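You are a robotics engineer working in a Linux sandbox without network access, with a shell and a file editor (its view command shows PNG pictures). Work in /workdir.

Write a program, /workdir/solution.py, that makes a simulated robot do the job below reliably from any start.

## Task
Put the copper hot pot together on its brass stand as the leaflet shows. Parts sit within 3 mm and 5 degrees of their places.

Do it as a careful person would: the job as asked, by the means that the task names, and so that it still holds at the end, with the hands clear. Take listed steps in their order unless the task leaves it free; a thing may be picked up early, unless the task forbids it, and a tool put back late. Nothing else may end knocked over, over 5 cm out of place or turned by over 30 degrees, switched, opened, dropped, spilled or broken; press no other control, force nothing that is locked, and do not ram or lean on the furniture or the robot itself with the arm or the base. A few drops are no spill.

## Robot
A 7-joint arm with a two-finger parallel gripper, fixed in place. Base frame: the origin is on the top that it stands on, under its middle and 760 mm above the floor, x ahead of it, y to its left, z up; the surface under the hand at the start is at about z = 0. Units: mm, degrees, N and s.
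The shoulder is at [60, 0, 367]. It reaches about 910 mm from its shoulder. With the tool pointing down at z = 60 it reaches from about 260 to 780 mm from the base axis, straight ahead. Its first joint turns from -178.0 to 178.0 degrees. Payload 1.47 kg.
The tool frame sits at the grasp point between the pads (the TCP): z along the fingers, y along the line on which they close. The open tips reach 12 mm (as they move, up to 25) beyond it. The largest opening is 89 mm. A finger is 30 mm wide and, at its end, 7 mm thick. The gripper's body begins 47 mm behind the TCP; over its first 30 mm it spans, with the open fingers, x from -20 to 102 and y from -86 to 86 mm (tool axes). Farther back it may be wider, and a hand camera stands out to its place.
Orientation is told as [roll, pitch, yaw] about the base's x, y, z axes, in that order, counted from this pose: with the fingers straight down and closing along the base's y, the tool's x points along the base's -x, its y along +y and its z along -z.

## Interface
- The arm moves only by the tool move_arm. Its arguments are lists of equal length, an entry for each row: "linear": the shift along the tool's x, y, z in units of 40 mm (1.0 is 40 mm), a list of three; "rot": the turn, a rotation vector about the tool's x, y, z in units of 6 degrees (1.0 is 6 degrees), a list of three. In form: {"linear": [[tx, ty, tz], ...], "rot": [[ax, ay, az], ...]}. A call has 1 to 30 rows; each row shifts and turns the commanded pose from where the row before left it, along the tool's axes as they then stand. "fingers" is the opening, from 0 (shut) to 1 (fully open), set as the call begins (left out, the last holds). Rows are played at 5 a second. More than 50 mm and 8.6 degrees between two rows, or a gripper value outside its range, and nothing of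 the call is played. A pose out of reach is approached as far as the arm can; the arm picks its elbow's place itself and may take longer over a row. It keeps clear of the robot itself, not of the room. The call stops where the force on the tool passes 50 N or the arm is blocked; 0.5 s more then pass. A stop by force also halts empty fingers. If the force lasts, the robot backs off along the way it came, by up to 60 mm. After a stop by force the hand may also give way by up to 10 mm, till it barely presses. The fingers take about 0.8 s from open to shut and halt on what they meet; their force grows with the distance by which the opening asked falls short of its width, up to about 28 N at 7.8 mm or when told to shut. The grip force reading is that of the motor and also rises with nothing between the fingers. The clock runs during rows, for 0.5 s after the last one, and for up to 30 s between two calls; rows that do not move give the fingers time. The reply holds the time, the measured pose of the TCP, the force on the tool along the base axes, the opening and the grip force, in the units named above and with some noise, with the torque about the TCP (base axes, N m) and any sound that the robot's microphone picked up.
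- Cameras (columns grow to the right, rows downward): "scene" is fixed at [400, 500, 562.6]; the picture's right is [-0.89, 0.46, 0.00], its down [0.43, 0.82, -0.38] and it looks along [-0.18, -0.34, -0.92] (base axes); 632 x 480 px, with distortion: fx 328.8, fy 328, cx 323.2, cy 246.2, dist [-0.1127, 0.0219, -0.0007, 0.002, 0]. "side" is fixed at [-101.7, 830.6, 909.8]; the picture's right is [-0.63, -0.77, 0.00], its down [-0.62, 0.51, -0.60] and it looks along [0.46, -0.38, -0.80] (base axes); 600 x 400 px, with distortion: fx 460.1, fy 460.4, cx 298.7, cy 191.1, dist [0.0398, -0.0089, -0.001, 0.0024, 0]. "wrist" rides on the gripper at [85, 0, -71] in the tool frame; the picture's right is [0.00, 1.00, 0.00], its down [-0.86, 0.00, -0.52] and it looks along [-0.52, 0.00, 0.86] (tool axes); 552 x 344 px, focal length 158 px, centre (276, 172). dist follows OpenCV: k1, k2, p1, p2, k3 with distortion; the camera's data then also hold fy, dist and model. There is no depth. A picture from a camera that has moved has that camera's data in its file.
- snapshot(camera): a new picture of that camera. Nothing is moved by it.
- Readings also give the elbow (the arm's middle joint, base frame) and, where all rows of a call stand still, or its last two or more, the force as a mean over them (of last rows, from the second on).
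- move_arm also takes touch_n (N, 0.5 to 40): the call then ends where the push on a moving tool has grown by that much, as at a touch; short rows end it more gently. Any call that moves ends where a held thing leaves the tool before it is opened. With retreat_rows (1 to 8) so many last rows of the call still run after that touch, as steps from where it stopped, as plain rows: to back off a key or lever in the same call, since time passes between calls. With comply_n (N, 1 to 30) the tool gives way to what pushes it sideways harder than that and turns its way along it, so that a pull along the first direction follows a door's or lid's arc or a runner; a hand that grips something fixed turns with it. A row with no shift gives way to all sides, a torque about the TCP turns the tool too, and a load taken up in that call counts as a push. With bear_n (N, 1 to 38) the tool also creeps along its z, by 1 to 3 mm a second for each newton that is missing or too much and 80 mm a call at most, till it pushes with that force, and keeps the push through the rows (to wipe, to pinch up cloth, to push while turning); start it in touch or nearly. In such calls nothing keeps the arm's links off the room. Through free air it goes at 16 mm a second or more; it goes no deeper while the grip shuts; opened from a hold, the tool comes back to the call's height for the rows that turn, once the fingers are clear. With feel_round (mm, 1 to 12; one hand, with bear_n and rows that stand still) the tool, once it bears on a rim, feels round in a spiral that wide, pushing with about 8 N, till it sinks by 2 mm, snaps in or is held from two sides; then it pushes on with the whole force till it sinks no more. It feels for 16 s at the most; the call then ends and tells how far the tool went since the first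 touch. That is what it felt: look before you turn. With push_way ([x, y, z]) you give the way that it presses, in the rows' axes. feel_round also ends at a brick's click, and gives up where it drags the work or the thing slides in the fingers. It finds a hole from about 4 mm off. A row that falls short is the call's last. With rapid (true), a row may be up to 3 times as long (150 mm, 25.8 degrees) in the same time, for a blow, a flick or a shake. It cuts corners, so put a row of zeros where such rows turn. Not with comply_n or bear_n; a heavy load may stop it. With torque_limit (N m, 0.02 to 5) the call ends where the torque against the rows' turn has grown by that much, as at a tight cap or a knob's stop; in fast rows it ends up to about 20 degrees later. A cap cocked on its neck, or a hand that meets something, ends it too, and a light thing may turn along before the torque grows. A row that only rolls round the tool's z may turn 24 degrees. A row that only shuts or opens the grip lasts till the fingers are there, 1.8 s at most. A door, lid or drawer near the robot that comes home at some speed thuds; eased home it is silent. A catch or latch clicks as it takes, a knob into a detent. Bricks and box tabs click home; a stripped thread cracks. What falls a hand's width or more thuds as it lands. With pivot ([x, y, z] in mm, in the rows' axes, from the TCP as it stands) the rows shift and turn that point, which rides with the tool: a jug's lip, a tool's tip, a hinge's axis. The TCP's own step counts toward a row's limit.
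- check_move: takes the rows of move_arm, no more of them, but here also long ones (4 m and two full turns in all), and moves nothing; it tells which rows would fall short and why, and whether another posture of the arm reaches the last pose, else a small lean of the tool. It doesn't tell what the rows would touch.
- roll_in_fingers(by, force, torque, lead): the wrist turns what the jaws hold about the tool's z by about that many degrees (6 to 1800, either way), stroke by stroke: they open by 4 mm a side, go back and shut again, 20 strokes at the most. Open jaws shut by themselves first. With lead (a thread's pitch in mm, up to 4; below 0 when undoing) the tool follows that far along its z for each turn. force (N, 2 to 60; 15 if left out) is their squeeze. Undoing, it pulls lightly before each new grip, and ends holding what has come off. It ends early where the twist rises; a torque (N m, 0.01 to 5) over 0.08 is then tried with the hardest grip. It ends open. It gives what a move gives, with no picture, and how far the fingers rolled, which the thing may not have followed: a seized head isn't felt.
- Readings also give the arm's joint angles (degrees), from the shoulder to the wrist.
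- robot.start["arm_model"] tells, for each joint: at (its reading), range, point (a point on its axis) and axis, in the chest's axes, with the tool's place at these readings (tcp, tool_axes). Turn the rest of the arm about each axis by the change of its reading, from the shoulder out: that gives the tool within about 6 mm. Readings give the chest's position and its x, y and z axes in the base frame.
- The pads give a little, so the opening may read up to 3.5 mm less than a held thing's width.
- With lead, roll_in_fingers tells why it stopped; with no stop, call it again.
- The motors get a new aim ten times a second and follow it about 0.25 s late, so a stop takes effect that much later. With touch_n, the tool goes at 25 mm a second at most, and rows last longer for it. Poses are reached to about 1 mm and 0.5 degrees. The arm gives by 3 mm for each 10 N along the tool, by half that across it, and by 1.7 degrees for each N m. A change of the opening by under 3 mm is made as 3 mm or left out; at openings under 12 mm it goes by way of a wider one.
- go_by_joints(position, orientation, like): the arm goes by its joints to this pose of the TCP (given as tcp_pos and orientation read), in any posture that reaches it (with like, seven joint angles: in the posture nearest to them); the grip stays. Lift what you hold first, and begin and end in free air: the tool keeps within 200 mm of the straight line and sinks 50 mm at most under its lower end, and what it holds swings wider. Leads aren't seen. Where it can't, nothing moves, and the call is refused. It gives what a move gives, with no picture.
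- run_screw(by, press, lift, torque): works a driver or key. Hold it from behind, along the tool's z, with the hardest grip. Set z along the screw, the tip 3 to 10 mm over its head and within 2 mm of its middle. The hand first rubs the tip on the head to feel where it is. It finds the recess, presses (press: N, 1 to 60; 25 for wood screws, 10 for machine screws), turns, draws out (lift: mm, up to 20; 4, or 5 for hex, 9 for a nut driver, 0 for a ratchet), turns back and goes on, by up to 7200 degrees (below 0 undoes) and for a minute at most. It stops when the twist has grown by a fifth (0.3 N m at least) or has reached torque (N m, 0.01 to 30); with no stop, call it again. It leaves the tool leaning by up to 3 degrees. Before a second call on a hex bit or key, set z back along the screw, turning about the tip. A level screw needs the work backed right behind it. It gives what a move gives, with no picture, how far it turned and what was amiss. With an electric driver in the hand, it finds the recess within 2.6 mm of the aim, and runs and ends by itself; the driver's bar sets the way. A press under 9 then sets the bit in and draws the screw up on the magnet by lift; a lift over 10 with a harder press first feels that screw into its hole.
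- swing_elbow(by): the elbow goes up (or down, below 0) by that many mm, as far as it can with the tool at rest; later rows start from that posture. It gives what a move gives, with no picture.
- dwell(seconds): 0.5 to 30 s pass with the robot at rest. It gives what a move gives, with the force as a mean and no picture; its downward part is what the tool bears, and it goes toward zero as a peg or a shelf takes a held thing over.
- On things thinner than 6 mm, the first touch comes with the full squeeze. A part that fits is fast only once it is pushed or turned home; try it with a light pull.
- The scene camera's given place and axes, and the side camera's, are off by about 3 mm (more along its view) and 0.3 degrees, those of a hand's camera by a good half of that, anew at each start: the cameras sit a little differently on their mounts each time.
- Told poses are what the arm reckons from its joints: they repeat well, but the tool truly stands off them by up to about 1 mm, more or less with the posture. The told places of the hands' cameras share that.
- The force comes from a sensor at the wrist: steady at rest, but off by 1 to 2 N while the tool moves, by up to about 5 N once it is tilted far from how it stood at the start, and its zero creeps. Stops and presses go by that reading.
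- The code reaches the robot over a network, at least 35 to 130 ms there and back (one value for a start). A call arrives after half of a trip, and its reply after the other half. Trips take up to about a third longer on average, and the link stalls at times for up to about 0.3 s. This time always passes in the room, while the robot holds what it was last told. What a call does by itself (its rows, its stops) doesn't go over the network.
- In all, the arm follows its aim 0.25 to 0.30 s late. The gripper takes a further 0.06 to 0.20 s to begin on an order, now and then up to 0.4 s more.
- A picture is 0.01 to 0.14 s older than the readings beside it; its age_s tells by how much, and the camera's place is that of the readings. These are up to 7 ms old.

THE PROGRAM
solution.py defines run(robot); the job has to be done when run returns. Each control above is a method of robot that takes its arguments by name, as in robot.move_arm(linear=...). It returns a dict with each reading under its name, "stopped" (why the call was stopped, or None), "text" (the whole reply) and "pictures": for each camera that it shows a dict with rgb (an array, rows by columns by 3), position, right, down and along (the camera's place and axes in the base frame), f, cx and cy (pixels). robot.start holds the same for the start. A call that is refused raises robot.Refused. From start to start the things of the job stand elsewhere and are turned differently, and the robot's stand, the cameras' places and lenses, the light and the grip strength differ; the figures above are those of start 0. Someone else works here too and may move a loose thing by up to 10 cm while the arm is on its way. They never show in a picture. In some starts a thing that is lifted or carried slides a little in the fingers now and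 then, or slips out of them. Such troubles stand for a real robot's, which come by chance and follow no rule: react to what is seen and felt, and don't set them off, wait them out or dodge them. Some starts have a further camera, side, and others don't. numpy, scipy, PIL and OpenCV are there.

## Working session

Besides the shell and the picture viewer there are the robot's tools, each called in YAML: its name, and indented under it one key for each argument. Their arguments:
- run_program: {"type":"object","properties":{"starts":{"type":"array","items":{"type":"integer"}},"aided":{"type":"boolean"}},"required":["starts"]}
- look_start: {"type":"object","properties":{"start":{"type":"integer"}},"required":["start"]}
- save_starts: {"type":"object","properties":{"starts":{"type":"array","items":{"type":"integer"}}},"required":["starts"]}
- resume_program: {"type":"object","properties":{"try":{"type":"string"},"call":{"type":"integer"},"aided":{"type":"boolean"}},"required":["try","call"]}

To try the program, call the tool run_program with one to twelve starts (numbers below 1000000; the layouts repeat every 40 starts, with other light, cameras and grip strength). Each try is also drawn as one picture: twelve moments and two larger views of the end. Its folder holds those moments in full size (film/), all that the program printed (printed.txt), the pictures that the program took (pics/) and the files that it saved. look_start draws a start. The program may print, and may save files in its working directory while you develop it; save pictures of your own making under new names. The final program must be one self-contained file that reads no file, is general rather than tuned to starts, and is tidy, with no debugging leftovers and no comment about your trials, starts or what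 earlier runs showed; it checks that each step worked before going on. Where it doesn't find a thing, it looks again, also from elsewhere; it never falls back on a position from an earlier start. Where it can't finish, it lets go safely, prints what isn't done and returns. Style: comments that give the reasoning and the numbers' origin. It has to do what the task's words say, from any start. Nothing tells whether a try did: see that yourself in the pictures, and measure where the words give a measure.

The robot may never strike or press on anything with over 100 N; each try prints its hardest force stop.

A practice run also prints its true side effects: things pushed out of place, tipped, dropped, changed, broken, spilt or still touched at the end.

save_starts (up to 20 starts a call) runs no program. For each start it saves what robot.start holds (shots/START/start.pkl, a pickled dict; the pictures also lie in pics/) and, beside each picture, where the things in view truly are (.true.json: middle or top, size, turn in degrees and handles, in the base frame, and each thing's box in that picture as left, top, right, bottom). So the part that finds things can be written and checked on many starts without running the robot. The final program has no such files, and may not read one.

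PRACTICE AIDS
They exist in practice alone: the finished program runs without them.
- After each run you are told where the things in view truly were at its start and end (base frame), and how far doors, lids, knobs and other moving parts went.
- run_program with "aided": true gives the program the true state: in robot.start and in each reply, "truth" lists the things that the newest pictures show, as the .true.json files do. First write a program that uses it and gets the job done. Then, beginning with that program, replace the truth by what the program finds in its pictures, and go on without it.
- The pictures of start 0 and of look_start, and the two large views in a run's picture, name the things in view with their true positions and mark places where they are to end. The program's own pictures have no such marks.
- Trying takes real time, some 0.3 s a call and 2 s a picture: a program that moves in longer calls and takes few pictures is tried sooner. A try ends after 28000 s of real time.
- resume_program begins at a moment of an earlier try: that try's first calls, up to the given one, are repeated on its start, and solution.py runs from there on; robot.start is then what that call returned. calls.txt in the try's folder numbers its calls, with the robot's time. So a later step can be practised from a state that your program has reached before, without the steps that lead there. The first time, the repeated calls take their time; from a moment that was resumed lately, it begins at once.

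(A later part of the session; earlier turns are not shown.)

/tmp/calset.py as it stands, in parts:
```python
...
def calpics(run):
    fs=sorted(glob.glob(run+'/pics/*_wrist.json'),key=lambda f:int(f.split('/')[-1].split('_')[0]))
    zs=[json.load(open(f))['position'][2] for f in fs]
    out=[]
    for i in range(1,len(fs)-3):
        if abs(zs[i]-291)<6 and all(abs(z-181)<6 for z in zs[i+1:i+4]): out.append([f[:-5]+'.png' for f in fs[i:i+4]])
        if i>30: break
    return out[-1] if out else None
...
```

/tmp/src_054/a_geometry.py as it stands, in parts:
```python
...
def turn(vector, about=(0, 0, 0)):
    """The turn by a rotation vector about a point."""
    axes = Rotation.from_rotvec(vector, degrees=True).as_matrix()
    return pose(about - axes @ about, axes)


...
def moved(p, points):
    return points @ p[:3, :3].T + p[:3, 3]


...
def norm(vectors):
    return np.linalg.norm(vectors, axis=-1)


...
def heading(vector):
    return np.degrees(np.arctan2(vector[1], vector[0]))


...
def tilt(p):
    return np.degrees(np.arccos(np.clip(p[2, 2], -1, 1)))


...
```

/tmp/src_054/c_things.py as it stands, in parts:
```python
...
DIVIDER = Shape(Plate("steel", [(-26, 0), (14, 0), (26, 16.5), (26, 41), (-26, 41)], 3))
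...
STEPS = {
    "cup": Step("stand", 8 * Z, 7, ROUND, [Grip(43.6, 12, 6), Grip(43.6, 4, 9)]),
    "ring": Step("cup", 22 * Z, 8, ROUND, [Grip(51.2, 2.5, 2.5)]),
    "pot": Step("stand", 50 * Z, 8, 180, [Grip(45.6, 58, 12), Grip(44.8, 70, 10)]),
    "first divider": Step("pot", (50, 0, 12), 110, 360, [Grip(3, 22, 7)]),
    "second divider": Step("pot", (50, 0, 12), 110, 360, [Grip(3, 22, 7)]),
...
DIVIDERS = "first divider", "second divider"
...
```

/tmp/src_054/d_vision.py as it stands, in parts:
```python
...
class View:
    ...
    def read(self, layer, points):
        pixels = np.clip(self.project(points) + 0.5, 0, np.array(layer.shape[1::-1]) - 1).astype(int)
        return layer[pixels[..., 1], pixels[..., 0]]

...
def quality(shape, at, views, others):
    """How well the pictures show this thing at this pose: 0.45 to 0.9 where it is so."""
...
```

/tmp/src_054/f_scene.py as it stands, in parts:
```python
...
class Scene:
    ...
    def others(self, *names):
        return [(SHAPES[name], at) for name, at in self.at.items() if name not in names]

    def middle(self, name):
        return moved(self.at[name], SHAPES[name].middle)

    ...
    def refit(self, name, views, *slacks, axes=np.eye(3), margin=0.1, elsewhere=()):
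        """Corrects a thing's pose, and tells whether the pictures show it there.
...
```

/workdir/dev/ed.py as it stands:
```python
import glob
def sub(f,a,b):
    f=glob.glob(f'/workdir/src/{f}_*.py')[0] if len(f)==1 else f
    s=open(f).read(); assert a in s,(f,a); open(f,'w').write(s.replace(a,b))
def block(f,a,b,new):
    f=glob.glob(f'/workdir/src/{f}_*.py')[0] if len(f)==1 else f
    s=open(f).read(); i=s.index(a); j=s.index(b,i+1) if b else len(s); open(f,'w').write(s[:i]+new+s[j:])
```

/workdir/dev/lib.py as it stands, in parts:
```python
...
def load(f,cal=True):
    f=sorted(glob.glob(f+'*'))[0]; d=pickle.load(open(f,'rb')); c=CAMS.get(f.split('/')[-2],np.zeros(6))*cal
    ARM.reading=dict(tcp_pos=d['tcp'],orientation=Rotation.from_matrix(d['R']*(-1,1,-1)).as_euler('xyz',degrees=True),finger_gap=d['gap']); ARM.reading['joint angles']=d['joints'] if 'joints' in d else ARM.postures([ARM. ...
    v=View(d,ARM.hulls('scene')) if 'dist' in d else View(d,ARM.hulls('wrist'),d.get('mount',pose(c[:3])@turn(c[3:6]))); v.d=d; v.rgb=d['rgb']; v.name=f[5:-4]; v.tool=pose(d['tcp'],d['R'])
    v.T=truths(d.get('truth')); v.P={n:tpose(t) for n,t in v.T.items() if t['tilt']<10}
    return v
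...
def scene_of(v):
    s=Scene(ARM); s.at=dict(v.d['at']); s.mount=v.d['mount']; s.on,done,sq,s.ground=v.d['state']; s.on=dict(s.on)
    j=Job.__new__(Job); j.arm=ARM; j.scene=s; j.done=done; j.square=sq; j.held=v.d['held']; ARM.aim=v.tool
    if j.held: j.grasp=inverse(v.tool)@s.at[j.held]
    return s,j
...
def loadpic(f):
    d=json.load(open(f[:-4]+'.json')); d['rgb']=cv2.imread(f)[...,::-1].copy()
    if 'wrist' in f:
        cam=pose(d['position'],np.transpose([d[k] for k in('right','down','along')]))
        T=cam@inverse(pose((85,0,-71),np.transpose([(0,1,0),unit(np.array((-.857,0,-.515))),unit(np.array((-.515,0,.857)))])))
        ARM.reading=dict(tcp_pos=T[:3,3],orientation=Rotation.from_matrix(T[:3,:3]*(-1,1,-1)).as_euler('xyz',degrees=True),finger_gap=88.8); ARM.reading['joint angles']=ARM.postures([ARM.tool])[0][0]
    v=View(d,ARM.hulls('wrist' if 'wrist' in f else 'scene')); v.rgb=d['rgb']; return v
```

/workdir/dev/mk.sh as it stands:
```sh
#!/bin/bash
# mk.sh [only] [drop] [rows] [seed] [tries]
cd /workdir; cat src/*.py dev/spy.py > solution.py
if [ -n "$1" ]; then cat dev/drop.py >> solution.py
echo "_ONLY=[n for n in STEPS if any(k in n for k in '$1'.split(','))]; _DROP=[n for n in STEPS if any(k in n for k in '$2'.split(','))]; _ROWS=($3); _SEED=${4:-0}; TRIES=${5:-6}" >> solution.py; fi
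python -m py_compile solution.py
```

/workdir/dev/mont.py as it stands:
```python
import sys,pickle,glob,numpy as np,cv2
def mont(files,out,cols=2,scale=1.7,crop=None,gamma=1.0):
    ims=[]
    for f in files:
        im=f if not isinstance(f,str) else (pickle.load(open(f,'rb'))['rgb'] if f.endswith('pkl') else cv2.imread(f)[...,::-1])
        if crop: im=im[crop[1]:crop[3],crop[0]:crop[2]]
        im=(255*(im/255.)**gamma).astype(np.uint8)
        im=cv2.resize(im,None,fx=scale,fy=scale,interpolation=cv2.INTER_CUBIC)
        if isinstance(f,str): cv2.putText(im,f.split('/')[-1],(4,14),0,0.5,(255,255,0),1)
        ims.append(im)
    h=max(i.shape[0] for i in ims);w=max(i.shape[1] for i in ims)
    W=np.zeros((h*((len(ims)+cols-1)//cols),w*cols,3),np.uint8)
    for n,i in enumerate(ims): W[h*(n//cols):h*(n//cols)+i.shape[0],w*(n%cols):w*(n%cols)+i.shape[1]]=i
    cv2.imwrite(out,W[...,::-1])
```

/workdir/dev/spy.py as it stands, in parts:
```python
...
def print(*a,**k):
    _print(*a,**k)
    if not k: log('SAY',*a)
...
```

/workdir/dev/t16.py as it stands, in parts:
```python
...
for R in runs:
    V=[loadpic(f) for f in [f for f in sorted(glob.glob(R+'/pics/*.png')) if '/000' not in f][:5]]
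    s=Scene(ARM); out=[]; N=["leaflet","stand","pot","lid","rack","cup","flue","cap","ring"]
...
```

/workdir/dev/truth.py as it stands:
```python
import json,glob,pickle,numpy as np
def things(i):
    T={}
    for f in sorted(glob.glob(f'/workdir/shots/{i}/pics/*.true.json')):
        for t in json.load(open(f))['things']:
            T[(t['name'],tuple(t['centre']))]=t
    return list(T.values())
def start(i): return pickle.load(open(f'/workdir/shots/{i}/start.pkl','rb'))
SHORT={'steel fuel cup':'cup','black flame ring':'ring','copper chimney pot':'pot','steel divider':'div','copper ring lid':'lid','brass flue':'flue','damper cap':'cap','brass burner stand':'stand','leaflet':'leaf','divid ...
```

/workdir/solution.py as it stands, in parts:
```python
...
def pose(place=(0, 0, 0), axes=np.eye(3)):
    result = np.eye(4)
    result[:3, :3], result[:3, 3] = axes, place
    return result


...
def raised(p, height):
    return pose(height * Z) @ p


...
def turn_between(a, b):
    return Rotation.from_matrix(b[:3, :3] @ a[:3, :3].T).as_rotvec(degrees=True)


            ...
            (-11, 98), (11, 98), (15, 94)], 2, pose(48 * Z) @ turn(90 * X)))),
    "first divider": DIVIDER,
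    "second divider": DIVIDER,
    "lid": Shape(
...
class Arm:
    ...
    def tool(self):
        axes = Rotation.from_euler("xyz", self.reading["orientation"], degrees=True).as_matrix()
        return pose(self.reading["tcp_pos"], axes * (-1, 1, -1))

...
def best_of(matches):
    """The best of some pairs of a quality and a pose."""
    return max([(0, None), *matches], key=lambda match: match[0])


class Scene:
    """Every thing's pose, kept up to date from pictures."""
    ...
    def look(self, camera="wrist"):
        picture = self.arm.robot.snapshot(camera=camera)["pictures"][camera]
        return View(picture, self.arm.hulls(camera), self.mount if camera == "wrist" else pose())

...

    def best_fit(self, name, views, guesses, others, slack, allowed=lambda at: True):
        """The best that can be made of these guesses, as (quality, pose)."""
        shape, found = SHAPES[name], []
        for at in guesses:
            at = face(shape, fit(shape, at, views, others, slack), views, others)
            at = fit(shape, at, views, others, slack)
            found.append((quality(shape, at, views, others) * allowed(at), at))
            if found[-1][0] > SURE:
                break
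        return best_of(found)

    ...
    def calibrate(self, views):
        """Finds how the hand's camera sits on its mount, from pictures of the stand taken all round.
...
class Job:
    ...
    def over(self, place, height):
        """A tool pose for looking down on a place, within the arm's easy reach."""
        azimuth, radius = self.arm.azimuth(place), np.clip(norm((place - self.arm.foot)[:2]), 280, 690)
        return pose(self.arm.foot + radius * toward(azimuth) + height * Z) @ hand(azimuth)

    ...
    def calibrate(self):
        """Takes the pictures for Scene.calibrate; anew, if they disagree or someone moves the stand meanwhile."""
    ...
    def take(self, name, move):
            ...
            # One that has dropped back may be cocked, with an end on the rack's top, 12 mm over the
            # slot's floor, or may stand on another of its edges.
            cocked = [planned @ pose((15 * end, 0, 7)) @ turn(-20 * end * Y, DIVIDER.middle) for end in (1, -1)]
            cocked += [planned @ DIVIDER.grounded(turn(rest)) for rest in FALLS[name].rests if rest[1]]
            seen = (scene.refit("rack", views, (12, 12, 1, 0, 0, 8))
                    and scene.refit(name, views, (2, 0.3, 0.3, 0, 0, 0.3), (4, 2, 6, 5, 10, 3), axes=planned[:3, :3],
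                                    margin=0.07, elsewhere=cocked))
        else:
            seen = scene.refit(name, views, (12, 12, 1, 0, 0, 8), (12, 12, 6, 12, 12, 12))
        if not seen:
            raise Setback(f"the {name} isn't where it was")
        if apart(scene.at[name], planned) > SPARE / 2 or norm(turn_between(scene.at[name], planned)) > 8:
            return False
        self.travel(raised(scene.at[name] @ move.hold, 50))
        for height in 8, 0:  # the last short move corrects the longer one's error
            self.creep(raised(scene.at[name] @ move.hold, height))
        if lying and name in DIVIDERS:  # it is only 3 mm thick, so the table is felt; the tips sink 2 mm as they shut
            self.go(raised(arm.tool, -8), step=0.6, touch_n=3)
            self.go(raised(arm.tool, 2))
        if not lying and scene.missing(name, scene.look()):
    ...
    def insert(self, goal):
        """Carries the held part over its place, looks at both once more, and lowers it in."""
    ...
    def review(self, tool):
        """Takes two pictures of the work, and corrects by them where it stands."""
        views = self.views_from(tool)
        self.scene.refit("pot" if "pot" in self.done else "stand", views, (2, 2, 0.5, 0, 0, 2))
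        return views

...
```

```bash
cd /workdir; cat > /tmp/twin2.py <<'EOF'
exec(open('/workdir/dev/lib.py').read())
def twins(at): return [at@turn(180*a,DIVIDER.middle) for a in (0*X,X,Y,Z)]
def work(run):
    fs=sorted(glob.glob(run+'/v_*_take.pkl')); groups={}; out=[]
    for f in fs:
        d=pickle.load(open(f,'rb'))
        if 'state' not in d or d['held'] or 'dist' in d: continue
        n=next((n for n in STEPS if n not in d['state'][1]),None)
        for n in DIVIDERS:
            if n in d['state'][0] or n in d['state'][1] or n not in d['at']: continue
            mid=moved(d['at'][n],DIVIDER.middle)
            if norm((d['tcp']-mid)[:2])<30 and d['tcp'][2]-mid[2]>60: groups.setdefault((n,d['at'][n].tobytes()),[]).append(f)
    for (n,_),g in groups.items():
        if len(g)<2: continue
        V=[load(f[:-4]) for f in g[:4]]; s,j=scene_of(V[0]); o=s.others(n)
        if not s.refit(n,V,(12,12,1,0,0,8),(12,12,6,12,12,12)): continue
        at=s.at[n]; T=[t for v in V for t in v.d.get('truth') or [] if 'steel divider' in t['name']]
        t=min(T,key=lambda t:norm(t['centre']-s.middle(n))) if T else None
        q=np.array([quality(DIVIDER,u,V,o) for u in twins(at)]); b=twins(at)[q.argmax()]
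        out.append(f"{g[0][5:-9]} n{len(V)} z{s.middle(n)[2]:.0f} tilt{tilt(at):.0f} {q} gain {q[1:].max()-q[0]:+.2f} best tilt {tilt(b):.0f} yaw {heading(b[:,0]):.0f}"+(f" | true tilt {t['tilt']:.0f} yaw {t['yaw']:.0f} d{norm(t['centre']-s.middle(n)):.0f}" if t else ''))
    return out
if __name__=='__main__':
    import multiprocessing as mp
    with mp.Pool(2) as p: print('\n'.join(sum(p.map(work,sorted(glob.glob('runs/0[2-5]*_start*')),1),[])))
EOF
time OMP_NUM_THREADS=1 OPENBLAS_NUM_THREADS=1 python /tmp/twin2.py > /tmp/twin2.txt; wc -l /tmp/twin2.txt; sort -t'g' -k1,1 /tmp/twin2.txt | awk '{for(i=1;i<=NF;i++) if($i=="gain") print $(i+1), $0}' | sort -gr | cut -d' ' -f2- | head -40
```

```text
172 /tmp/twin2.txt
023_start23/v_043 n4 z19 tilt0 [0.49 0.4  0.45 0.59] gain +0.09 best tilt 0 yaw 180 | true tilt 0 yaw 180 d3
037_start10/v_055 n2 z34 tilt19 [0.39 0.43 0.45 0.4 ] gain +0.07 best tilt 161 yaw 135 | true tilt 90 yaw -48 d15
023_start23/v_039 n2 z19 tilt2 [0.57 0.46 0.52 0.63] gain +0.06 best tilt 2 yaw 77 | true tilt 0 yaw 78 d3
037_start10/v_053 n2 z35 tilt19 [0.32 0.37 0.26 0.34] gain +0.05 best tilt 161 yaw -45 | true tilt 90 yaw -48 d16
043_start5/v_162 n2 z115 tilt0 [0.33 0.33 0.27 0.36] gain +0.03 best tilt 0 yaw 133 | true tilt 79 yaw 12 d92
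024_start26/v_038 n2 z24 tilt55 [0.39 0.31 0.38 0.41] gain +0.02 best tilt 55 yaw 113 | true tilt 54 yaw -68 d1
046_start3/v_307 n4 z20 tilt54 [0.44 0.46 0.45 0.36] gain +0.01 best tilt 126 yaw -30 | true tilt 0 yaw -36 d21
025_start26/v_024 n2 z24 tilt54 [0.48 0.47 0.49 0.48] gain +0.01 best tilt 126 yaw 115 | true tilt 54 yaw -66 d1
051_start12/v_063 n2 z82 tilt0 [0.47 0.38 0.38 0.46] gain -0.01 best tilt 0 yaw 129 | true tilt 0 yaw 130 d1
051_start12/v_049 n2 z82 tilt0 [0.52 0.42 0.4  0.5 ] gain -0.01 best tilt 0 yaw -50 | true tilt 0 yaw -51 d1
050_start12/v_037 n2 z82 tilt0 [0.52 0.43 0.41 0.51] gain -0.01 best tilt 0 yaw -50 | true tilt 0 yaw -50 d1
025_start28/v_067 n2 z38 tilt0 [0.6  0.5  0.41 0.59] gain -0.01 best tilt 0 yaw -14 | true tilt 0 yaw -14 d1
051_start21/v_067 n2 z82 tilt0 [0.54 0.43 0.44 0.52] gain -0.02 best tilt 0 yaw 129 | true tilt 0 yaw 129 d2
050_start3/v_070 n2 z82 tilt0 [0.46 0.39 0.33 0.44] gain -0.02 best tilt 0 yaw -49 | true tilt 0 yaw -49 d1
043_start27/v_052 n2 z27 tilt89 [0.7  0.65 0.67 0.67] gain -0.02 best tilt 89 yaw -91 | true tilt 90 yaw -100 d1
051_start27/v_046 n2 z82 tilt0 [0.54 0.51 0.42 0.5 ] gain -0.03 best tilt 0 yaw -47 | true tilt 0 yaw -49 d2
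050_start3/v_084 n2 z82 tilt0 [0.5  0.35 0.39 0.47] gain -0.03 best tilt 0 yaw 130 | true tilt 0 yaw 131 d1
037_start10/v_051 n2 z36 tilt19 [0.41 0.33 0.38 0.35] gain -0.03 best tilt 19 yaw -49 | true tilt 90 yaw -48 d19
051_start21/v_053 n2 z82 tilt0 [0.53 0.48 0.43 0.49] gain -0.04 best tilt 0 yaw -48 | true tilt 0 yaw -50 d1
032_start238/v_037 n2 z86 tilt0 [0.53 0.47 0.5  0.5 ] gain -0.04 best tilt 0 yaw -2
025_start26/v_032 n2 z24 tilt54 [0.57 0.53 0.47 0.45] gain -0.04 best tilt 54 yaw -125 | true tilt 54 yaw -126 d2
023_start20/v_056 n2 z38 tilt22 [0.31 0.23 0.27 0.26] gain -0.04 best tilt 22 yaw -70 | true tilt 63 yaw -41 d54
050_start12/v_057 n2 z82 tilt0 [0.5  0.39 0.43 0.45] gain -0.05 best tilt 0 yaw 131 | true tilt 0 yaw 130 d1
046_start31/v_058 n4 z23 tilt55 [0.58 0.51 0.53 0.5 ] gain -0.05 best tilt 55 yaw -48 | true tilt 54 yaw -49 d2
046_start31/v_067 n4 z23 tilt55 [0.57 0.51 0.51 0.48] gain -0.06 best tilt 55 yaw -139 | true tilt 54 yaw -139 d1
046_start20/v_150 n2 z21 tilt0 [0.53 0.39 0.42 0.47] gain -0.06 best tilt 0 yaw -44 | true tilt 0 yaw -45 d1
043_start27/v_045 n2 z20 tilt179 [0.61 0.52 0.55 0.5 ] gain -0.06 best tilt 179 yaw 53 | true tilt 180 yaw 52 d1
043_start21/v_099 n2 z38 tilt1 [0.54 0.41 0.38 0.49] gain -0.06 best tilt 1 yaw -19 | true tilt 0 yaw -19 d2
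025_start31/v_024 n2 z20 tilt0 [0.53 0.37 0.44 0.47] gain -0.06 best tilt 0 yaw -49 | true tilt 0 yaw -49 d2
025_start28/v_024 n2 z38 tilt0 [0.61 0.47 0.46 0.55] gain -0.06 best tilt 0 yaw 106 | true tilt 0 yaw 106 d1
023_start20/v_054 n2 z38 tilt22 [0.35 0.25 0.29 0.26] gain -0.06 best tilt 22 yaw -69 | true tilt 63 yaw -41 d56
046_start9/v_097 n2 z39 tilt0 [0.58 0.44 0.43 0.51] gain -0.07 best tilt 0 yaw -57 | true tilt 0 yaw -57 d1
043_start5/v_166 n2 z117 tilt0 [0.34 0.22 0.17 0.26] gain -0.07 best tilt 0 yaw -46 | true tilt 79 yaw 12 d95
037_start3/v_087 n2 z20 tilt0 [0.53 0.39 0.39 0.45] gain -0.08 best tilt 0 yaw 90 | true tilt 0 yaw 90 d2
046_start3/v_284 n2 z20 tilt0 [0.54 0.41 0.39 0.45] gain -0.09 best tilt 0 yaw -106 | true tilt 0 yaw -105 d1
043_start5/v_164 n2 z116 tilt0 [0.36 0.24 0.16 0.27] gain -0.09 best tilt 0 yaw -44 | true tilt 79 yaw 12 d94
043_start27/v_038 n2 z21 tilt179 [0.65 0.55 0.55 0.56] gain -0.09 best tilt 179 yaw 142 | true tilt 180 yaw 142 d1
043_start1/v_044 n2 z20 tilt0 [0.55 0.41 0.4  0.46] gain -0.09 best tilt 0 yaw -45 | true tilt 0 yaw -45 d2
037_start10/v_078 n2 z20 tilt0 [0.6  0.43 0.46 0.51] gain -0.09 best tilt 0 yaw -164 | true tilt 0 yaw -165 d1
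029_start106/v_084 n2 z20 tilt0 [0.55 0.42 0.4  0.46] gain -0.09 best tilt 0 yaw 75
real	0m36.458s
user	0m54.232s
sys	0m3.011s
```

```bash
cd /workdir; cat > /tmp/e6.py <<'EOF'
import sys; sys.path.insert(0,'/workdir/dev')
from ed import *
sub('f','''    def best_fit(self,''','''    def see_corner(self, name, views):
        """Sees which way round a divider is. Only its cut corner tells, and that is worth about 0.1 of quality."""
        at, others = self.at[name], self.others(name)
        choices = at @ [turn(180 * axis, DIVIDER.middle) for axis in (X, Y, Z)]
        merit, turned = best_of((quality(DIVIDER, choice, views, others), choice) for choice in choices)
        if merit > quality(DIVIDER, at, views, others) + 0.04:
            self.at[name] = turned

    def best_fit(self,''')
sub('h','''(12, 12, 6, 12, 12, 12))
        if not seen:''','''(12, 12, 6, 12, 12, 12))
            if seen and name in DIVIDERS:
                scene.see_corner(name, views)
        if not seen:''')
EOF
python /tmp/e6.py; cat src/*.py > solution.py; python -m py_compile solution.py; awk 'length>120' solution.py; grep -nE "truth|pickle|open\(|FORCED" solution.py; md5sum solution.py; cp solution.py /tmp/final_055.py; cp -r src /tmp/src_055; diff /tmp/final_054.py solution.py
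cat > /tmp/t.py <<'EOF'
exec(open('/workdir/dev/lib.py').read())
for a,b in ('runs/023_start23/v_039','runs/023_start23/v_040'),('runs/037_start3/v_087','runs/037_start3/v_088'):
    V=[load(a),load(b)]; s,j=scene_of(V[0]); n=[n for n in DIVIDERS if n not in s.on][0]
    s.refit(n,V,(12,12,1,0,0,8),(12,12,6,12,12,12)); p=s.at[n]; s.see_corner(n,V); print(turn_between(p,s.at[n]))
EOF
python /tmp/t.py
```

```text
39c47fc3f3e4cac271d6f8841c6bc8e4  solution.py
886a887,894
>     def see_corner(self, name, views):
>         """Sees which way round a divider is. Only its cut corner tells, and that is worth about 0.1 of quality."""
>         at, others = self.at[name], self.others(name)
>         choices = at @ [turn(180 * axis, DIVIDER.middle) for axis in (X, Y, Z)]
>         merit, turned = best_of((quality(DIVIDER, choice, views, others), choice) for choice in choices)
>         if merit > quality(DIVIDER, at, views, others) + 0.04:
>             self.at[name] = turned
> 
1432a1441,1442
>             if seen and name in DIVIDERS:
>                 scene.see_corner(name, views)
[ -4.29  -4.11 179.9 ]
[0. 0. 0.]
```

run_program:
  starts: [396]
  aided: true

```text
start 396: the program ran to its end; ended at 713 s after 312 calls; force stops 0; side effects: none; picture: runs/055_start396/film.png
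truly, at the start (base frame, mm): steel fuel cup middle [761.0, 162.0, 15.0], turned -158.0 degrees; black flame ring middle [876.0, 44.0, 10.0], turned 138.0 degrees; copper chimney pot middle [740.0, -87.0, 56.0], turned 148.0 degrees; steel divider middle [612.0, 336.0, 27.0], turned -33.0 degrees; steel divider middle [586.0, 296.0, 27.0], turned 147.0 degrees; copper ring lid middle [371.0, 198.0, 19.0], turned 125.0 degrees; brass flue middle [495.0, 276.0, 33.0], turned 38.0 degrees; damper cap middle [419.0, 443.0, 15.0], turned -140.0 degrees; brass burner stand middle [601.0, 112.0, 29.0], turned 130.0 degrees; leaflet middle [421.0, -228.0, 133.0], turned 146.0 degrees
truly, at the end (base frame, mm): steel fuel cup middle [601.0, 112.0, 23.0], turned -180.0 degrees; black flame ring middle [601.0, 112.0, 40.0], turned -165.0 degrees; copper chimney pot middle [602.0, 112.0, 106.0], turned 131.0 degrees; steel divider middle [569.0, 149.0, 83.0], turned 131.0 degrees; steel divider middle [635.0, 73.0, 83.0], turned -49.0 degrees; copper ring lid middle [602.0, 111.0, 123.0], turned 131.0 degrees; brass flue middle [601.0, 112.0, 183.0], turned 18.0 degrees; damper cap middle [600.0, 112.0, 223.0], turned 175.0 degrees; brass burner stand middle [601.0, 112.0, 29.0], turned 130.0 degrees; divider rack middle [599.0, 315.0, 9.0], turned 147.0 degrees
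Setback with the cup: the held thing left the tool.
The cup has slid by 2 mm in the fingers.
Setback with the cap: the held thing left the tool.
The cap has slid by 4 mm in the fingers.
The hot pot is put together.
```

```bash
cd /workdir; cat > /tmp/t.py <<'EOF'
exec(open('/tmp/divset.py').read().split("OFF=np")[0])
run='runs/054_start396'
pics=sorted(int(f.split('/')[-1].split('_')[0]) for f in glob.glob(run+'/pics/*.png')); pics=[p for p in pics if p]
snaps=[int(l.split()[0]) for l in open(run+'/calls.txt') if 'snapshot' in l]
print(len(pics),len(snaps),'call',snaps[pics.index(458)],file=sys.stderr)
vs=[loadpic(f) for f in calpics(run)]; s=Scene(ARM); s.at['stand']=pose(ARM.tool[:3,3]*(1,1,0)); s.calibrate(vs)
at,state,_=pickle.load(open('/tmp/layouts.pkl','rb'))[36]; st=s.at['stand']; s.at=dict(at); s.at['stand']=st
s.at.update(cup=raised(st,8),ring=raised(st,30),pot=raised(st,50)@turn(130*Z))
s.at['second divider']=min((at[n] for n in DIVIDERS),key=lambda p:norm(p[:2,3]-(586,296)))
s.at['first divider']=pose((561,-40,0))@turn(154*Z)
ST=dict(at={k:v.tolist() for k,v in s.at.items()},mount=s.mount.tolist(),on={'cup':'stand','ring':'cup','pot':'stand','second divider':'rack'},done=['cup','ring','pot'],sq=float(state[2]),ground=state[3].tolist())
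print(f'''
_ST={ST!r}
def _sv(s):
    c=s.scene; c.at={{k:np.array(v) for k,v in _ST['at'].items()}}; c.mount=np.array(_ST['mount']); c.on=_ST['on']; s.done=list(_ST['done']); s.square=_ST['sq']; c.ground=np.float32(_ST['ground'])
    s.review(s.over(c.middle("stand"), 110))
Job.survey=_sv
_fp=Job.fit_part
Job.fit_part=lambda s,n: _fp(s,n) if n=='first divider' else None
''')
EOF
dev/mk.sh; python /tmp/t.py >> solution.py; python -m py_compile solution.py
```

```text
229 229 call 410
```

resume_program:
  try: "054_start396"
  call: 410
  aided: true

```text
start 396: the program ran to its end; ended at 1537 s after 156 calls; force stops 0; side effects: none; picture: runs/056_start396/film.png
truly, at the start (base frame, mm): steel fuel cup middle [761.0, 162.0, 15.0], turned -158.0 degrees; black flame ring middle [876.0, 44.0, 10.0], turned 138.0 degrees; copper chimney pot middle [740.0, -87.0, 56.0], turned 148.0 degrees; steel divider middle [612.0, 336.0, 27.0], turned -33.0 degrees; steel divider middle [586.0, 296.0, 27.0], turned 147.0 degrees; copper ring lid middle [371.0, 198.0, 19.0], turned 125.0 degrees; brass flue middle [495.0, 276.0, 33.0], turned 38.0 degrees; damper cap middle [419.0, 443.0, 15.0], turned -140.0 degrees; brass burner stand middle [601.0, 112.0, 29.0], turned 130.0 degrees; leaflet middle [421.0, -228.0, 133.0], turned 146.0 degrees
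truly, at the end (base frame, mm): steel fuel cup middle [601.0, 112.0, 23.0], turned -154.0 degrees; black flame ring middle [601.0, 111.0, 40.0], turned -164.0 degrees; copper chimney pot middle [602.0, 112.0, 106.0], turned 130.0 degrees; steel divider middle [570.0, 150.0, 83.0], turned 130.0 degrees; steel divider middle [585.0, 295.0, 27.0], turned 147.0 degrees; copper ring lid middle [371.0, 198.0, 19.0], turned 125.0 degrees; brass flue middle [495.0, 276.0, 33.0], turned 38.0 degrees; damper cap middle [419.0, 443.0, 15.0], turned -140.0 degrees; brass burner stand middle [601.0, 112.0, 29.0], turned 130.0 degrees; divider rack middle [598.0, 315.0, 9.0], turned 147.0 degrees; leaflet middle [421.0, -228.0, 133.0], turned 146.0 degrees
The hot pot is put together.
```

```bash
cd /workdir; grep -E "right|take|CHECK|SAY" runs/056_start396/log.txt | cut -c1-170; cp /tmp/final_055.py solution.py; cat src/*.py | md5sum; md5sum solution.py
```

```text
[003 t1194 c10] take first divider False q 0.46 gap 18.7 [0.1, -0.6, 0.2]
[003 t1194 c10] right first divider 16.8 (np.float64(38.0), np.float64(52.0), [[12.0, 83.0, 14.0], [8.0, -49.0, -1.0]], '[ 660.2 -109.7   26. ] yaw -15.0 tilt 90.0')
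[008 t1242 c30] take first divider True q 0.48 gap 2.9 [0.5, 0.0, 0.3]
[012 t1286 c52] right first divider 31.4 (np.float64(8.0), np.float64(8.0), [[11.0, 42.0, 84.0], [-10.0, 46.0, -76.0]], '[ 714.8 -120.3   26. ] yaw 165.0 tilt 90.0')
[017 t1338 c71] take first divider True q 0.6 gap 40.8 [0.2, -0.3, 0.3]
[021 t1375 c87] right first divider 16.4 (np.float64(52.0), np.float64(38.0), [[8.0, -47.0, -1.0], [5.0, 78.0, 5.0]], '[515. -40.   0.] yaw 165.0 tilt 0.0')
[026 t1431 c109] take first divider True q 0.64 gap 2.9 [-0.6, -0.3, 0.5]
[034 t1495 c142] take first divider True q 0.53 gap 2.9 [0.1, 0.0, 0.1]
[037 t1531 c154] CHECK first divider True [0.3 0.1 0. ] [0.  0.  0.1] true-bel [-0.4 -0.3 -0.4] tilt 0 yaw 130 130.4
[037 t1531 c154] SAY The hot pot is put together.
39c47fc3f3e4cac271d6f8841c6bc8e4  -
39c47fc3f3e4cac271d6f8841c6bc8e4  solution.py
```

run_program:
  starts: [400,401,402,403,404,405,406,407,408,409,410,411]

```text
start 400: the program ran to its end; ended at 1112 s after 488 calls; force stops 0; side effects: none; picture: runs/057_start400/film.png
truly, at the start (base frame, mm): steel fuel cup middle [477.0, 539.0, 15.0], turned 91.0 degrees; black flame ring middle [607.0, 538.0, 10.0], turned 108.0 degrees; copper chimney pot middle [578.0, 330.0, 56.0], turned 172.0 degrees; steel divider middle [215.0, 578.0, 27.0], turned -13.0 degrees; steel divider middle [204.0, 532.0, 27.0], turned 167.0 degrees; copper ring lid middle [98.0, 348.0, 19.0], turned 64.0 degrees; brass flue middle [113.0, 535.0, 33.0], turned 174.0 degrees; damper cap middle [298.0, 560.0, 15.0], turned 4.0 degrees; leaflet middle [481.0, 40.0, 133.0], turned 177.0 degrees; brass burner stand middle [346.0, 404.0, 29.0], turned 175.0 degrees
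truly, at the end (base frame, mm): steel fuel cup middle [346.0, 404.0, 23.0], turned 101.0 degrees; black flame ring middle [347.0, 405.0, 40.0], turned 118.0 degrees; copper chimney pot middle [346.0, 405.0, 106.0], turned 175.0 degrees; steel divider middle [397.0, 401.0, 83.0], turned -5.0 degrees; steel divider middle [297.0, 409.0, 83.0], turned 175.0 degrees; copper ring lid middle [348.0, 405.0, 123.0], turned -7.0 degrees; brass flue middle [346.0, 405.0, 183.0], turned 139.0 degrees; damper cap middle [347.0, 406.0, 223.0], turned -47.0 degrees; brass burner stand middle [346.0, 404.0, 29.0], turned 175.0 degrees; divider rack middle [208.0, 552.0, 9.0], turned 167.0 degrees
Setback with the first divider: the held thing left the tool.
Setback with the second divider: the held thing left the tool.
Setback with the second divider: the held thing left the tool.
The lid has slid by 4 mm in the fingers.
The hot pot is put together.

start 401: the program ran to its end; ended at 510 s after 214 calls; force stops 0; side effects: none; picture: runs/057_start401/film.png
truly, at the start (base frame, mm): steel fuel cup middle [601.0, -106.0, 15.0], turned 38.0 degrees; black flame ring middle [712.0, 56.0, 10.0], turned -97.0 degrees; copper chimney pot middle [796.0, -154.0, 56.0], turned -128.0 degrees; steel divider middle [563.0, 248.0, 27.0], turned -73.0 degrees; steel divider middle [517.0, 234.0, 27.0], turned 107.0 degrees; copper ring lid middle [311.0, 202.0, 19.0], turned 154.0 degrees; brass flue middle [600.0, 160.0, 33.0], turned -116.0 degrees; damper cap middle [433.0, 414.0, 15.0], turned -163.0 degrees; brass burner stand middle [530.0, 41.0, 29.0], turned 130.0 degrees; divider rack middle [540.0, 241.0, 9.0], turned 107.0 degrees; leaflet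 middle [385.0, -239.0, 133.0], turned 138.0 degrees
truly, at the end (base frame, mm): steel fuel cup middle [531.0, 42.0, 23.0], turned 64.0 degrees; black flame ring middle [531.0, 42.0, 40.0], turned -72.0 degrees; copper chimney pot middle [530.0, 41.0, 106.0], turned -50.0 degrees; steel divider middle [497.0, 80.0, 83.0], turned 130.0 degrees; steel divider middle [562.0, 3.0, 83.0], turned -49.0 degrees; copper ring lid middle [530.0, 41.0, 123.0], turned 130.0 degrees; brass flue middle [530.0, 41.0, 183.0], turned 179.0 degrees; damper cap middle [530.0, 40.0, 223.0], turned 163.0 degrees; brass burner stand middle [530.0, 41.0, 29.0], turned 130.0 degrees; divider rack middle [539.0, 240.0, 9.0], turned 107.0 degrees; leaflet middle [385.0, -239.0, 133.0], turned 138.0 degrees
The hot pot is put together.

start 402: the program ran to its end; ended at 540 s after 235 calls; force stops 0; side effects: none; picture: runs/057_start402/film.png
truly, at the start (base frame, mm): steel fuel cup middle [439.0, -570.0, 15.0], turned 93.0 degrees; black flame ring middle [399.0, -444.0, 10.0], turned 36.0 degrees; copper chimney pot middle [260.0, -587.0, 56.0], turned 85.0 degrees; steel divider middle [470.0, -177.0, 27.0], turned -109.0 degrees; steel divider middle [424.0, -162.0, 27.0], turned 71.0 degrees; copper ring lid middle [256.0, -89.0, 19.0], turned -97.0 degrees; brass flue middle [436.0, -273.0, 33.0], turned -162.0 degrees; damper cap middle [486.0, -31.0, 15.0], turned 116.0 degrees; brass burner stand middle [304.0, -296.0, 29.0], turned 85.0 degrees; divider rack middle [447.0, -169.0, 9.0], turned 71.0 degrees
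truly, at the end (base frame, mm): steel fuel cup middle [304.0, -297.0, 23.0], turned 113.0 degrees; black flame ring middle [304.0, -296.0, 40.0], turned 31.0 degrees; copper chimney pot middle [304.0, -296.0, 106.0], turned 85.0 degrees; steel divider middle [309.0, -246.0, 83.0], turned 85.0 degrees; steel divider middle [300.0, -346.0, 83.0], turned -95.0 degrees; copper ring lid middle [305.0, -297.0, 123.0], turned -95.0 degrees; brass flue middle [305.0, -297.0, 183.0], turned 148.0 degrees; damper cap middle [305.0, -298.0, 223.0], turned 65.0 degrees; brass burner stand middle [304.0, -296.0, 29.0], turned 85.0 degrees; divider rack middle [445.0, -169.0, 9.0], turned 70.0 degrees
Setback with the cup: the cup isn't between the fingers.
The hot pot is put together.

start 403: the program ran to its end; ended at 482 s after 216 calls; force stops 0; side effects: none; picture: runs/057_start403/film.png
truly, at the start (base frame, mm): steel fuel cup middle [674.0, 105.0, 15.0], turned -19.0 degrees; black flame ring middle [627.0, -57.0, 10.0], turned 65.0 degrees; copper chimney pot middle [692.0, -201.0, 56.0], turned 131.0 degrees; steel divider middle [515.0, 232.0, 27.0], turned -29.0 degrees; steel divider middle [492.0, 190.0, 27.0], turned 151.0 degrees; copper ring lid middle [260.0, 167.0, 19.0], turned -45.0 degrees; brass flue middle [404.0, 288.0, 33.0], turned 118.0 degrees; damper cap middle [617.0, 149.0, 15.0], turned -137.0 degrees; divider rack middle [504.0, 211.0, 9.0], turned 151.0 degrees; brass burner stand middle [530.0, 41.0, 29.0], turned 130.0 degrees
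truly, at the end (base frame, mm): steel fuel cup middle [531.0, 41.0, 23.0], turned -24.0 degrees; black flame ring middle [531.0, 41.0, 40.0], turned 105.0 degrees; copper chimney pot middle [531.0, 40.0, 106.0], turned 130.0 degrees; steel divider middle [499.0, 78.0, 83.0], turned 130.0 degrees; steel divider middle [564.0, 2.0, 83.0], turned -51.0 degrees; copper ring lid middle [532.0, 40.0, 123.0], turned -50.0 degrees; brass flue middle [532.0, 40.0, 183.0], turned 81.0 degrees; damper cap middle [532.0, 40.0, 223.0], turned -177.0 degrees; brass burner stand middle [530.0, 41.0, 29.0], turned 130.0 degrees; divider rack middle [503.0, 211.0, 9.0], turned 151.0 degrees; leaflet middle [372.0, -281.0, 133.0], turned 123.0 degrees
The ring has slid by 1 mm in the fingers.
The pot has slid by 7 mm in the fingers.
The flue has slid by 1 mm in the fingers.
The hot pot is put together.

start 404: the program ran to its end; ended at 533 s after 233 calls; force stops 0; side effects: none; picture: runs/057_start404/film.png
truly, at the start (base frame, mm): steel fuel cup middle [373.0, 643.0, 15.0], turned -68.0 degrees; black flame ring middle [545.0, 638.0, 10.0], turned 74.0 degrees; copper chimney pot middle [603.0, 433.0, 56.0], turned -175.0 degrees; steel divider middle [215.0, 680.0, 27.0], turned 10.0 degrees; steel divider middle [224.0, 632.0, 27.0], turned -170.0 degrees; copper ring lid middle [29.0, 413.0, 19.0], turned -155.0 degrees; brass flue middle [74.0, 595.0, 33.0], turned -148.0 degrees; damper cap middle [247.0, 361.0, 15.0], turned 107.0 degrees; brass burner stand middle [346.0, 504.0, 29.0], turned 175.0 degrees; leaflet middle [424.0, 177.0, 133.0], turned -171.0 degrees; divider rack middle [219.0, 656.0, 9.0], turned -170.0 degrees
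truly, at the end (base frame, mm): steel fuel cup middle [346.0, 504.0, 23.0], turned -77.0 degrees; black flame ring middle [346.0, 504.0, 40.0], turned 81.0 degrees; copper chimney pot middle [346.0, 505.0, 106.0], turned 176.0 degrees; steel divider middle [296.0, 508.0, 83.0], turned 177.0 degrees; steel divider middle [396.0, 501.0, 83.0], turned -5.0 degrees; copper ring lid middle [346.0, 505.0, 123.0], turned 176.0 degrees; brass flue middle [346.0, 505.0, 183.0], turned 178.0 degrees; damper cap middle [347.0, 505.0, 223.0], turned 58.0 degrees; brass burner stand middle [346.0, 504.0, 29.0], turned 175.0 degrees; divider rack middle [220.0, 652.0, 9.0], turned -170.0 degrees; leaflet middle [424.0, 177.0, 133.0], turned -171.0 degrees
The ring has slid by 2 mm in the fingers.
The hot pot is put together.

start 405: the program ran to its end; ended at 491 s after 207 calls; force stops 0; side effects: none; picture: runs/057_start405/film.png
truly, at the start (base frame, mm): steel fuel cup middle [691.0, 89.0, 15.0], turned -31.0 degrees; black flame ring middle [745.0, 10.0, 10.0], turned -52.0 degrees; copper chimney pot middle [739.0, -189.0, 56.0], turned -50.0 degrees; steel divider middle [526.0, 233.0, 27.0], turned -45.0 degrees; steel divider middle [492.0, 199.0, 27.0], turned 135.0 degrees; copper ring lid middle [320.0, 274.0, 19.0], turned -114.0 degrees; brass flue middle [620.0, 184.0, 33.0], turned -106.0 degrees; damper cap middle [438.0, 404.0, 15.0], turned 154.0 degrees; divider rack middle [509.0, 216.0, 9.0], turned 135.0 degrees
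truly, at the end (base frame, mm): steel fuel cup middle [531.0, 42.0, 23.0], turned -35.0 degrees; black flame ring middle [531.0, 42.0, 40.0], turned -27.0 degrees; copper chimney pot middle [531.0, 42.0, 106.0], turned -50.0 degrees; steel divider middle [563.0, 3.0, 83.0], turned -50.0 degrees; steel divider middle [500.0, 80.0, 83.0], turned 130.0 degrees; copper ring lid middle [530.0, 42.0, 123.0], turned 129.0 degrees; brass flue middle [531.0, 41.0, 183.0], turned -156.0 degrees; damper cap middle [532.0, 41.0, 223.0], turned 119.0 degrees; brass burner stand middle [530.0, 41.0, 29.0], turned 130.0 degrees; divider rack middle [509.0, 215.0, 9.0], turned 135.0 degrees; leaflet middle [318.0, -257.0, 133.0], turned 127.0 degrees
The hot pot is put together.

start 406: the program ran to its end; ended at 647 s after 284 calls; force stops 0; side effects: none; picture: runs/057_start406/film.png
truly, at the start (base frame, mm): steel fuel cup middle [639.0, 155.0, 15.0], turned -96.0 degrees; black flame ring middle [775.0, -32.0, 10.0], turned 140.0 degrees; copper chimney pot middle [692.0, -197.0, 56.0], turned 109.0 degrees; steel divider middle [583.0, 228.0, 27.0], turned -52.0 degrees; steel divider middle [545.0, 198.0, 27.0], turned 128.0 degrees; copper ring lid middle [347.0, 188.0, 19.0], turned 140.0 degrees; brass flue middle [267.0, 299.0, 33.0], turned -26.0 degrees; damper cap middle [500.0, 292.0, 15.0], turned 42.0 degrees; brass burner stand middle [530.0, 41.0, 29.0], turned 130.0 degrees; divider rack middle [564.0, 213.0, 9.0], turned 128.0 degrees
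truly, at the end (base frame, mm): steel fuel cup middle [530.0, 41.0, 23.0], turned -86.0 degrees; black flame ring middle [531.0, 42.0, 40.0], turned 142.0 degrees; copper chimney pot middle [530.0, 41.0, 106.0], turned 130.0 degrees; steel divider middle [562.0, 2.0, 83.0], turned -50.0 degrees; steel divider middle [497.0, 80.0, 83.0], turned 131.0 degrees; copper ring lid middle [530.0, 41.0, 123.0], turned 130.0 degrees; brass flue middle [530.0, 41.0, 183.0], turned -76.0 degrees; damper cap middle [530.0, 40.0, 223.0], turned 23.0 degrees; brass burner stand middle [530.0, 41.0, 29.0], turned 130.0 degrees; divider rack middle [560.0, 210.0, 9.0], turned 128.0 degrees; leaflet middle [352.0, -287.0, 133.0], turned 135.0 degrees
Setback with the ring: the held thing left the tool.
Setback with the second divider: the held thing left the tool.
The hot pot is put together.

start 407: the program ran to its end; ended at 543 s after 240 calls; force stops 0; side effects: none; picture: runs/057_start407/film.png
truly, at the start (base frame, mm): steel fuel cup middle [430.0, 555.0, 15.0], turned -104.0 degrees; black flame ring middle [572.0, 514.0, 10.0], turned -159.0 degrees; copper chimney pot middle [543.0, 339.0, 56.0], turned 174.0 degrees; steel divider middle [228.0, 563.0, 27.0], turned 4.0 degrees; steel divider middle [231.0, 515.0, 27.0], turned -176.0 degrees; copper ring lid middle [84.0, 354.0, 19.0], turned 47.0 degrees; brass flue middle [94.0, 567.0, 33.0], turned -110.0 degrees; damper cap middle [6.0, 552.0, 15.0], turned -153.0 degrees; brass burner stand middle [346.0, 404.0, 29.0], turned 175.0 degrees; leaflet middle [492.0, 42.0, 133.0], turned 179.0 degrees; divider rack middle [230.0, 539.0, 9.0], turned -176.0 degrees
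truly, at the end (base frame, mm): steel fuel cup middle [346.0, 405.0, 23.0], turned -112.0 degrees; black flame ring middle [346.0, 405.0, 40.0], turned -148.0 degrees; copper chimney pot middle [347.0, 405.0, 106.0], turned 174.0 degrees; steel divider middle [397.0, 400.0, 83.0], turned -5.0 degrees; steel divider middle [297.0, 410.0, 83.0], turned 175.0 degrees; copper ring lid middle [347.0, 404.0, 123.0], turned -6.0 degrees; brass flue middle [347.0, 405.0, 183.0], turned -146.0 degrees; damper cap middle [347.0, 404.0, 223.0], turned 171.0 degrees; brass burner stand middle [346.0, 404.0, 29.0], turned 175.0 degrees; divider rack middle [230.0, 538.0, 9.0], turned -177.0 degrees
Setback with the cup: the cup isn't between the fingers.
The hot pot is put together.

start 408: the program ran to its end; ended at 528 s after 236 calls; force stops 0; side effects: none; picture: runs/057_start408/film.png
truly, at the start (base frame, mm): steel fuel cup middle [577.0, -641.0, 15.0], turned 121.0 degrees; black flame ring middle [602.0, -338.0, 10.0], turned -111.0 degrees; copper chimney pot middle [403.0, -583.0, 56.0], turned -112.0 degrees; steel divider middle [618.0, -226.0, 27.0], turned -90.0 degrees; steel divider middle [570.0, -226.0, 27.0], turned 90.0 degrees; copper ring lid middle [408.0, -151.0, 19.0], turned 10.0 degrees; brass flue middle [584.0, -120.0, 33.0], turned -160.0 degrees; damper cap middle [552.0, 6.0, 15.0], turned -146.0 degrees; divider rack middle [594.0, -226.0, 9.0], turned 90.0 degrees
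truly, at the end (base frame, mm): steel fuel cup middle [455.0, -345.0, 23.0], turned 161.0 degrees; black flame ring middle [455.0, -346.0, 40.0], turned -86.0 degrees; copper chimney pot middle [455.0, -346.0, 106.0], turned -96.0 degrees; steel divider middle [450.0, -397.0, 83.0], turned -96.0 degrees; steel divider middle [460.0, -296.0, 83.0], turned 84.0 degrees; copper ring lid middle [455.0, -346.0, 123.0], turned -95.0 degrees; brass flue middle [456.0, -346.0, 183.0], turned 179.0 degrees; damper cap middle [456.0, -347.0, 223.0], turned 179.0 degrees; brass burner stand middle [454.0, -346.0, 29.0], turned 85.0 degrees; divider rack middle [594.0, -226.0, 9.0], turned 91.0 degrees
The hot pot is put together.

start 409: the program ran to its end; ended at 491 s after 216 calls; force stops 0; side effects: none; picture: runs/057_start409/film.png
truly, at the start (base frame, mm): steel fuel cup middle [589.0, -310.0, 15.0], turned 157.0 degrees; black flame ring middle [561.0, -463.0, 10.0], turned -85.0 degrees; copper chimney pot middle [398.0, -557.0, 56.0], turned 87.0 degrees; steel divider middle [612.0, -165.0, 27.0], turned -90.0 degrees; steel divider middle [564.0, -164.0, 27.0], turned 90.0 degrees; copper ring lid middle [403.0, -13.0, 19.0], turned 99.0 degrees; brass flue middle [350.0, -163.0, 33.0], turned 47.0 degrees; damper cap middle [635.0, -3.0, 15.0], turned 14.0 degrees; brass burner stand middle [454.0, -296.0, 29.0], turned 85.0 degrees; divider rack middle [588.0, -165.0, 9.0], turned 90.0 degrees; leaflet middle [109.0, -456.0, 133.0], turned 101.0 degrees
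truly, at the end (base frame, mm): steel fuel cup middle [455.0, -296.0, 23.0], turned 153.0 degrees; black flame ring middle [455.0, -296.0, 40.0], turned -60.0 degrees; copper chimney pot middle [454.0, -297.0, 106.0], turned 85.0 degrees; steel divider middle [458.0, -247.0, 83.0], turned 85.0 degrees; steel divider middle [449.0, -347.0, 83.0], turned -95.0 degrees; copper ring lid middle [455.0, -297.0, 123.0], turned 85.0 degrees; brass flue middle [454.0, -297.0, 183.0], turned 12.0 degrees; damper cap middle [455.0, -296.0, 223.0], turned -20.0 degrees; brass burner stand middle [454.0, -296.0, 29.0], turned 85.0 degrees; divider rack middle [588.0, -165.0, 9.0], turned 89.0 degrees
The hot pot is put together.

start 410: the program ran to its end; ended at 547 s after 240 calls; force stops 0; side effects: none; picture: runs/057_start410/film.png
truly, at the start (base frame, mm): steel fuel cup middle [611.0, -79.0, 15.0], turned 6.0 degrees; black flame ring middle [827.0, -67.0, 10.0], turned 102.0 degrees; copper chimney pot middle [707.0, -208.0, 56.0], turned -37.0 degrees; steel divider middle [595.0, 203.0, 27.0], turned -58.0 degrees; steel divider middle [554.0, 177.0, 27.0], turned 122.0 degrees; copper ring lid middle [319.0, 170.0, 19.0], turned 52.0 degrees; brass flue middle [403.0, 311.0, 33.0], turned 153.0 degrees; damper cap middle [430.0, 426.0, 15.0], turned 177.0 degrees; leaflet middle [384.0, -269.0, 133.0], turned 140.0 degrees; brass burner stand middle [530.0, 41.0, 29.0], turned 130.0 degrees; divider rack middle [574.0, 190.0, 9.0], turned 122.0 degrees
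truly, at the end (base frame, mm): steel fuel cup middle [531.0, 41.0, 23.0], turned 31.0 degrees; black flame ring middle [531.0, 41.0, 40.0], turned 114.0 degrees; copper chimney pot middle [531.0, 41.0, 106.0], turned -50.0 degrees; steel divider middle [563.0, 3.0, 83.0], turned -50.0 degrees; steel divider middle [498.0, 79.0, 83.0], turned 131.0 degrees; copper ring lid middle [532.0, 41.0, 123.0], turned -50.0 degrees; brass flue middle [531.0, 41.0, 183.0], turned 118.0 degrees; damper cap middle [532.0, 42.0, 223.0], turned 142.0 degrees; brass burner stand middle [530.0, 41.0, 29.0], turned 130.0 degrees; divider rack middle [575.0, 190.0, 9.0], turned 121.0 degrees; leaflet middle [384.0, -269.0, 133.0], turned 140.0 degrees
Setback with the ring: the ring isn't between the fingers.
The flue has slid by 5 mm in the fingers.
The hot pot is put together.

start 411: the program ran to its end; ended at 486 s after 214 calls; force stops 0; side effects: none; picture: runs/057_start411/film.png
truly, at the start (base frame, mm): steel fuel cup middle [457.0, -435.0, 15.0], turned 108.0 degrees; black flame ring middle [491.0, -560.0, 10.0], turned 102.0 degrees; copper chimney pot middle [297.0, -553.0, 56.0], turned -92.0 degrees; steel divider middle [464.0, -142.0, 27.0], turned -96.0 degrees; steel divider middle [417.0, -137.0, 27.0], turned 84.0 degrees; copper ring lid middle [347.0, 47.0, 19.0], turned 81.0 degrees; brass flue middle [499.0, 47.0, 33.0], turned -59.0 degrees; damper cap middle [305.0, -113.0, 15.0], turned -91.0 degrees; leaflet middle [11.0, -407.0, 133.0], turned 71.0 degrees; brass burner stand middle [354.0, -296.0, 29.0], turned 85.0 degrees; divider rack middle [440.0, -140.0, 9.0], turned 84.0 degrees
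truly, at the end (base frame, mm): steel fuel cup middle [354.0, -295.0, 23.0], turned 104.0 degrees; black flame ring middle [354.0, -296.0, 40.0], turned 115.0 degrees; copper chimney pot middle [355.0, -297.0, 106.0], turned -95.0 degrees; steel divider middle [360.0, -248.0, 83.0], turned 85.0 degrees; steel divider middle [350.0, -347.0, 83.0], turned -95.0 degrees; copper ring lid middle [355.0, -296.0, 123.0], turned 85.0 degrees; brass flue middle [355.0, -297.0, 183.0], turned -111.0 degrees; damper cap middle [355.0, -297.0, 223.0], turned -111.0 degrees; brass burner stand middle [354.0, -296.0, 29.0], turned 85.0 degrees; divider rack middle [440.0, -139.0, 9.0], turned 84.0 degrees; leaflet middle [11.0, -407.0, 133.0], turned 71.0 degrees
The pot has moved by 81 mm.
The hot pot is put together.
```

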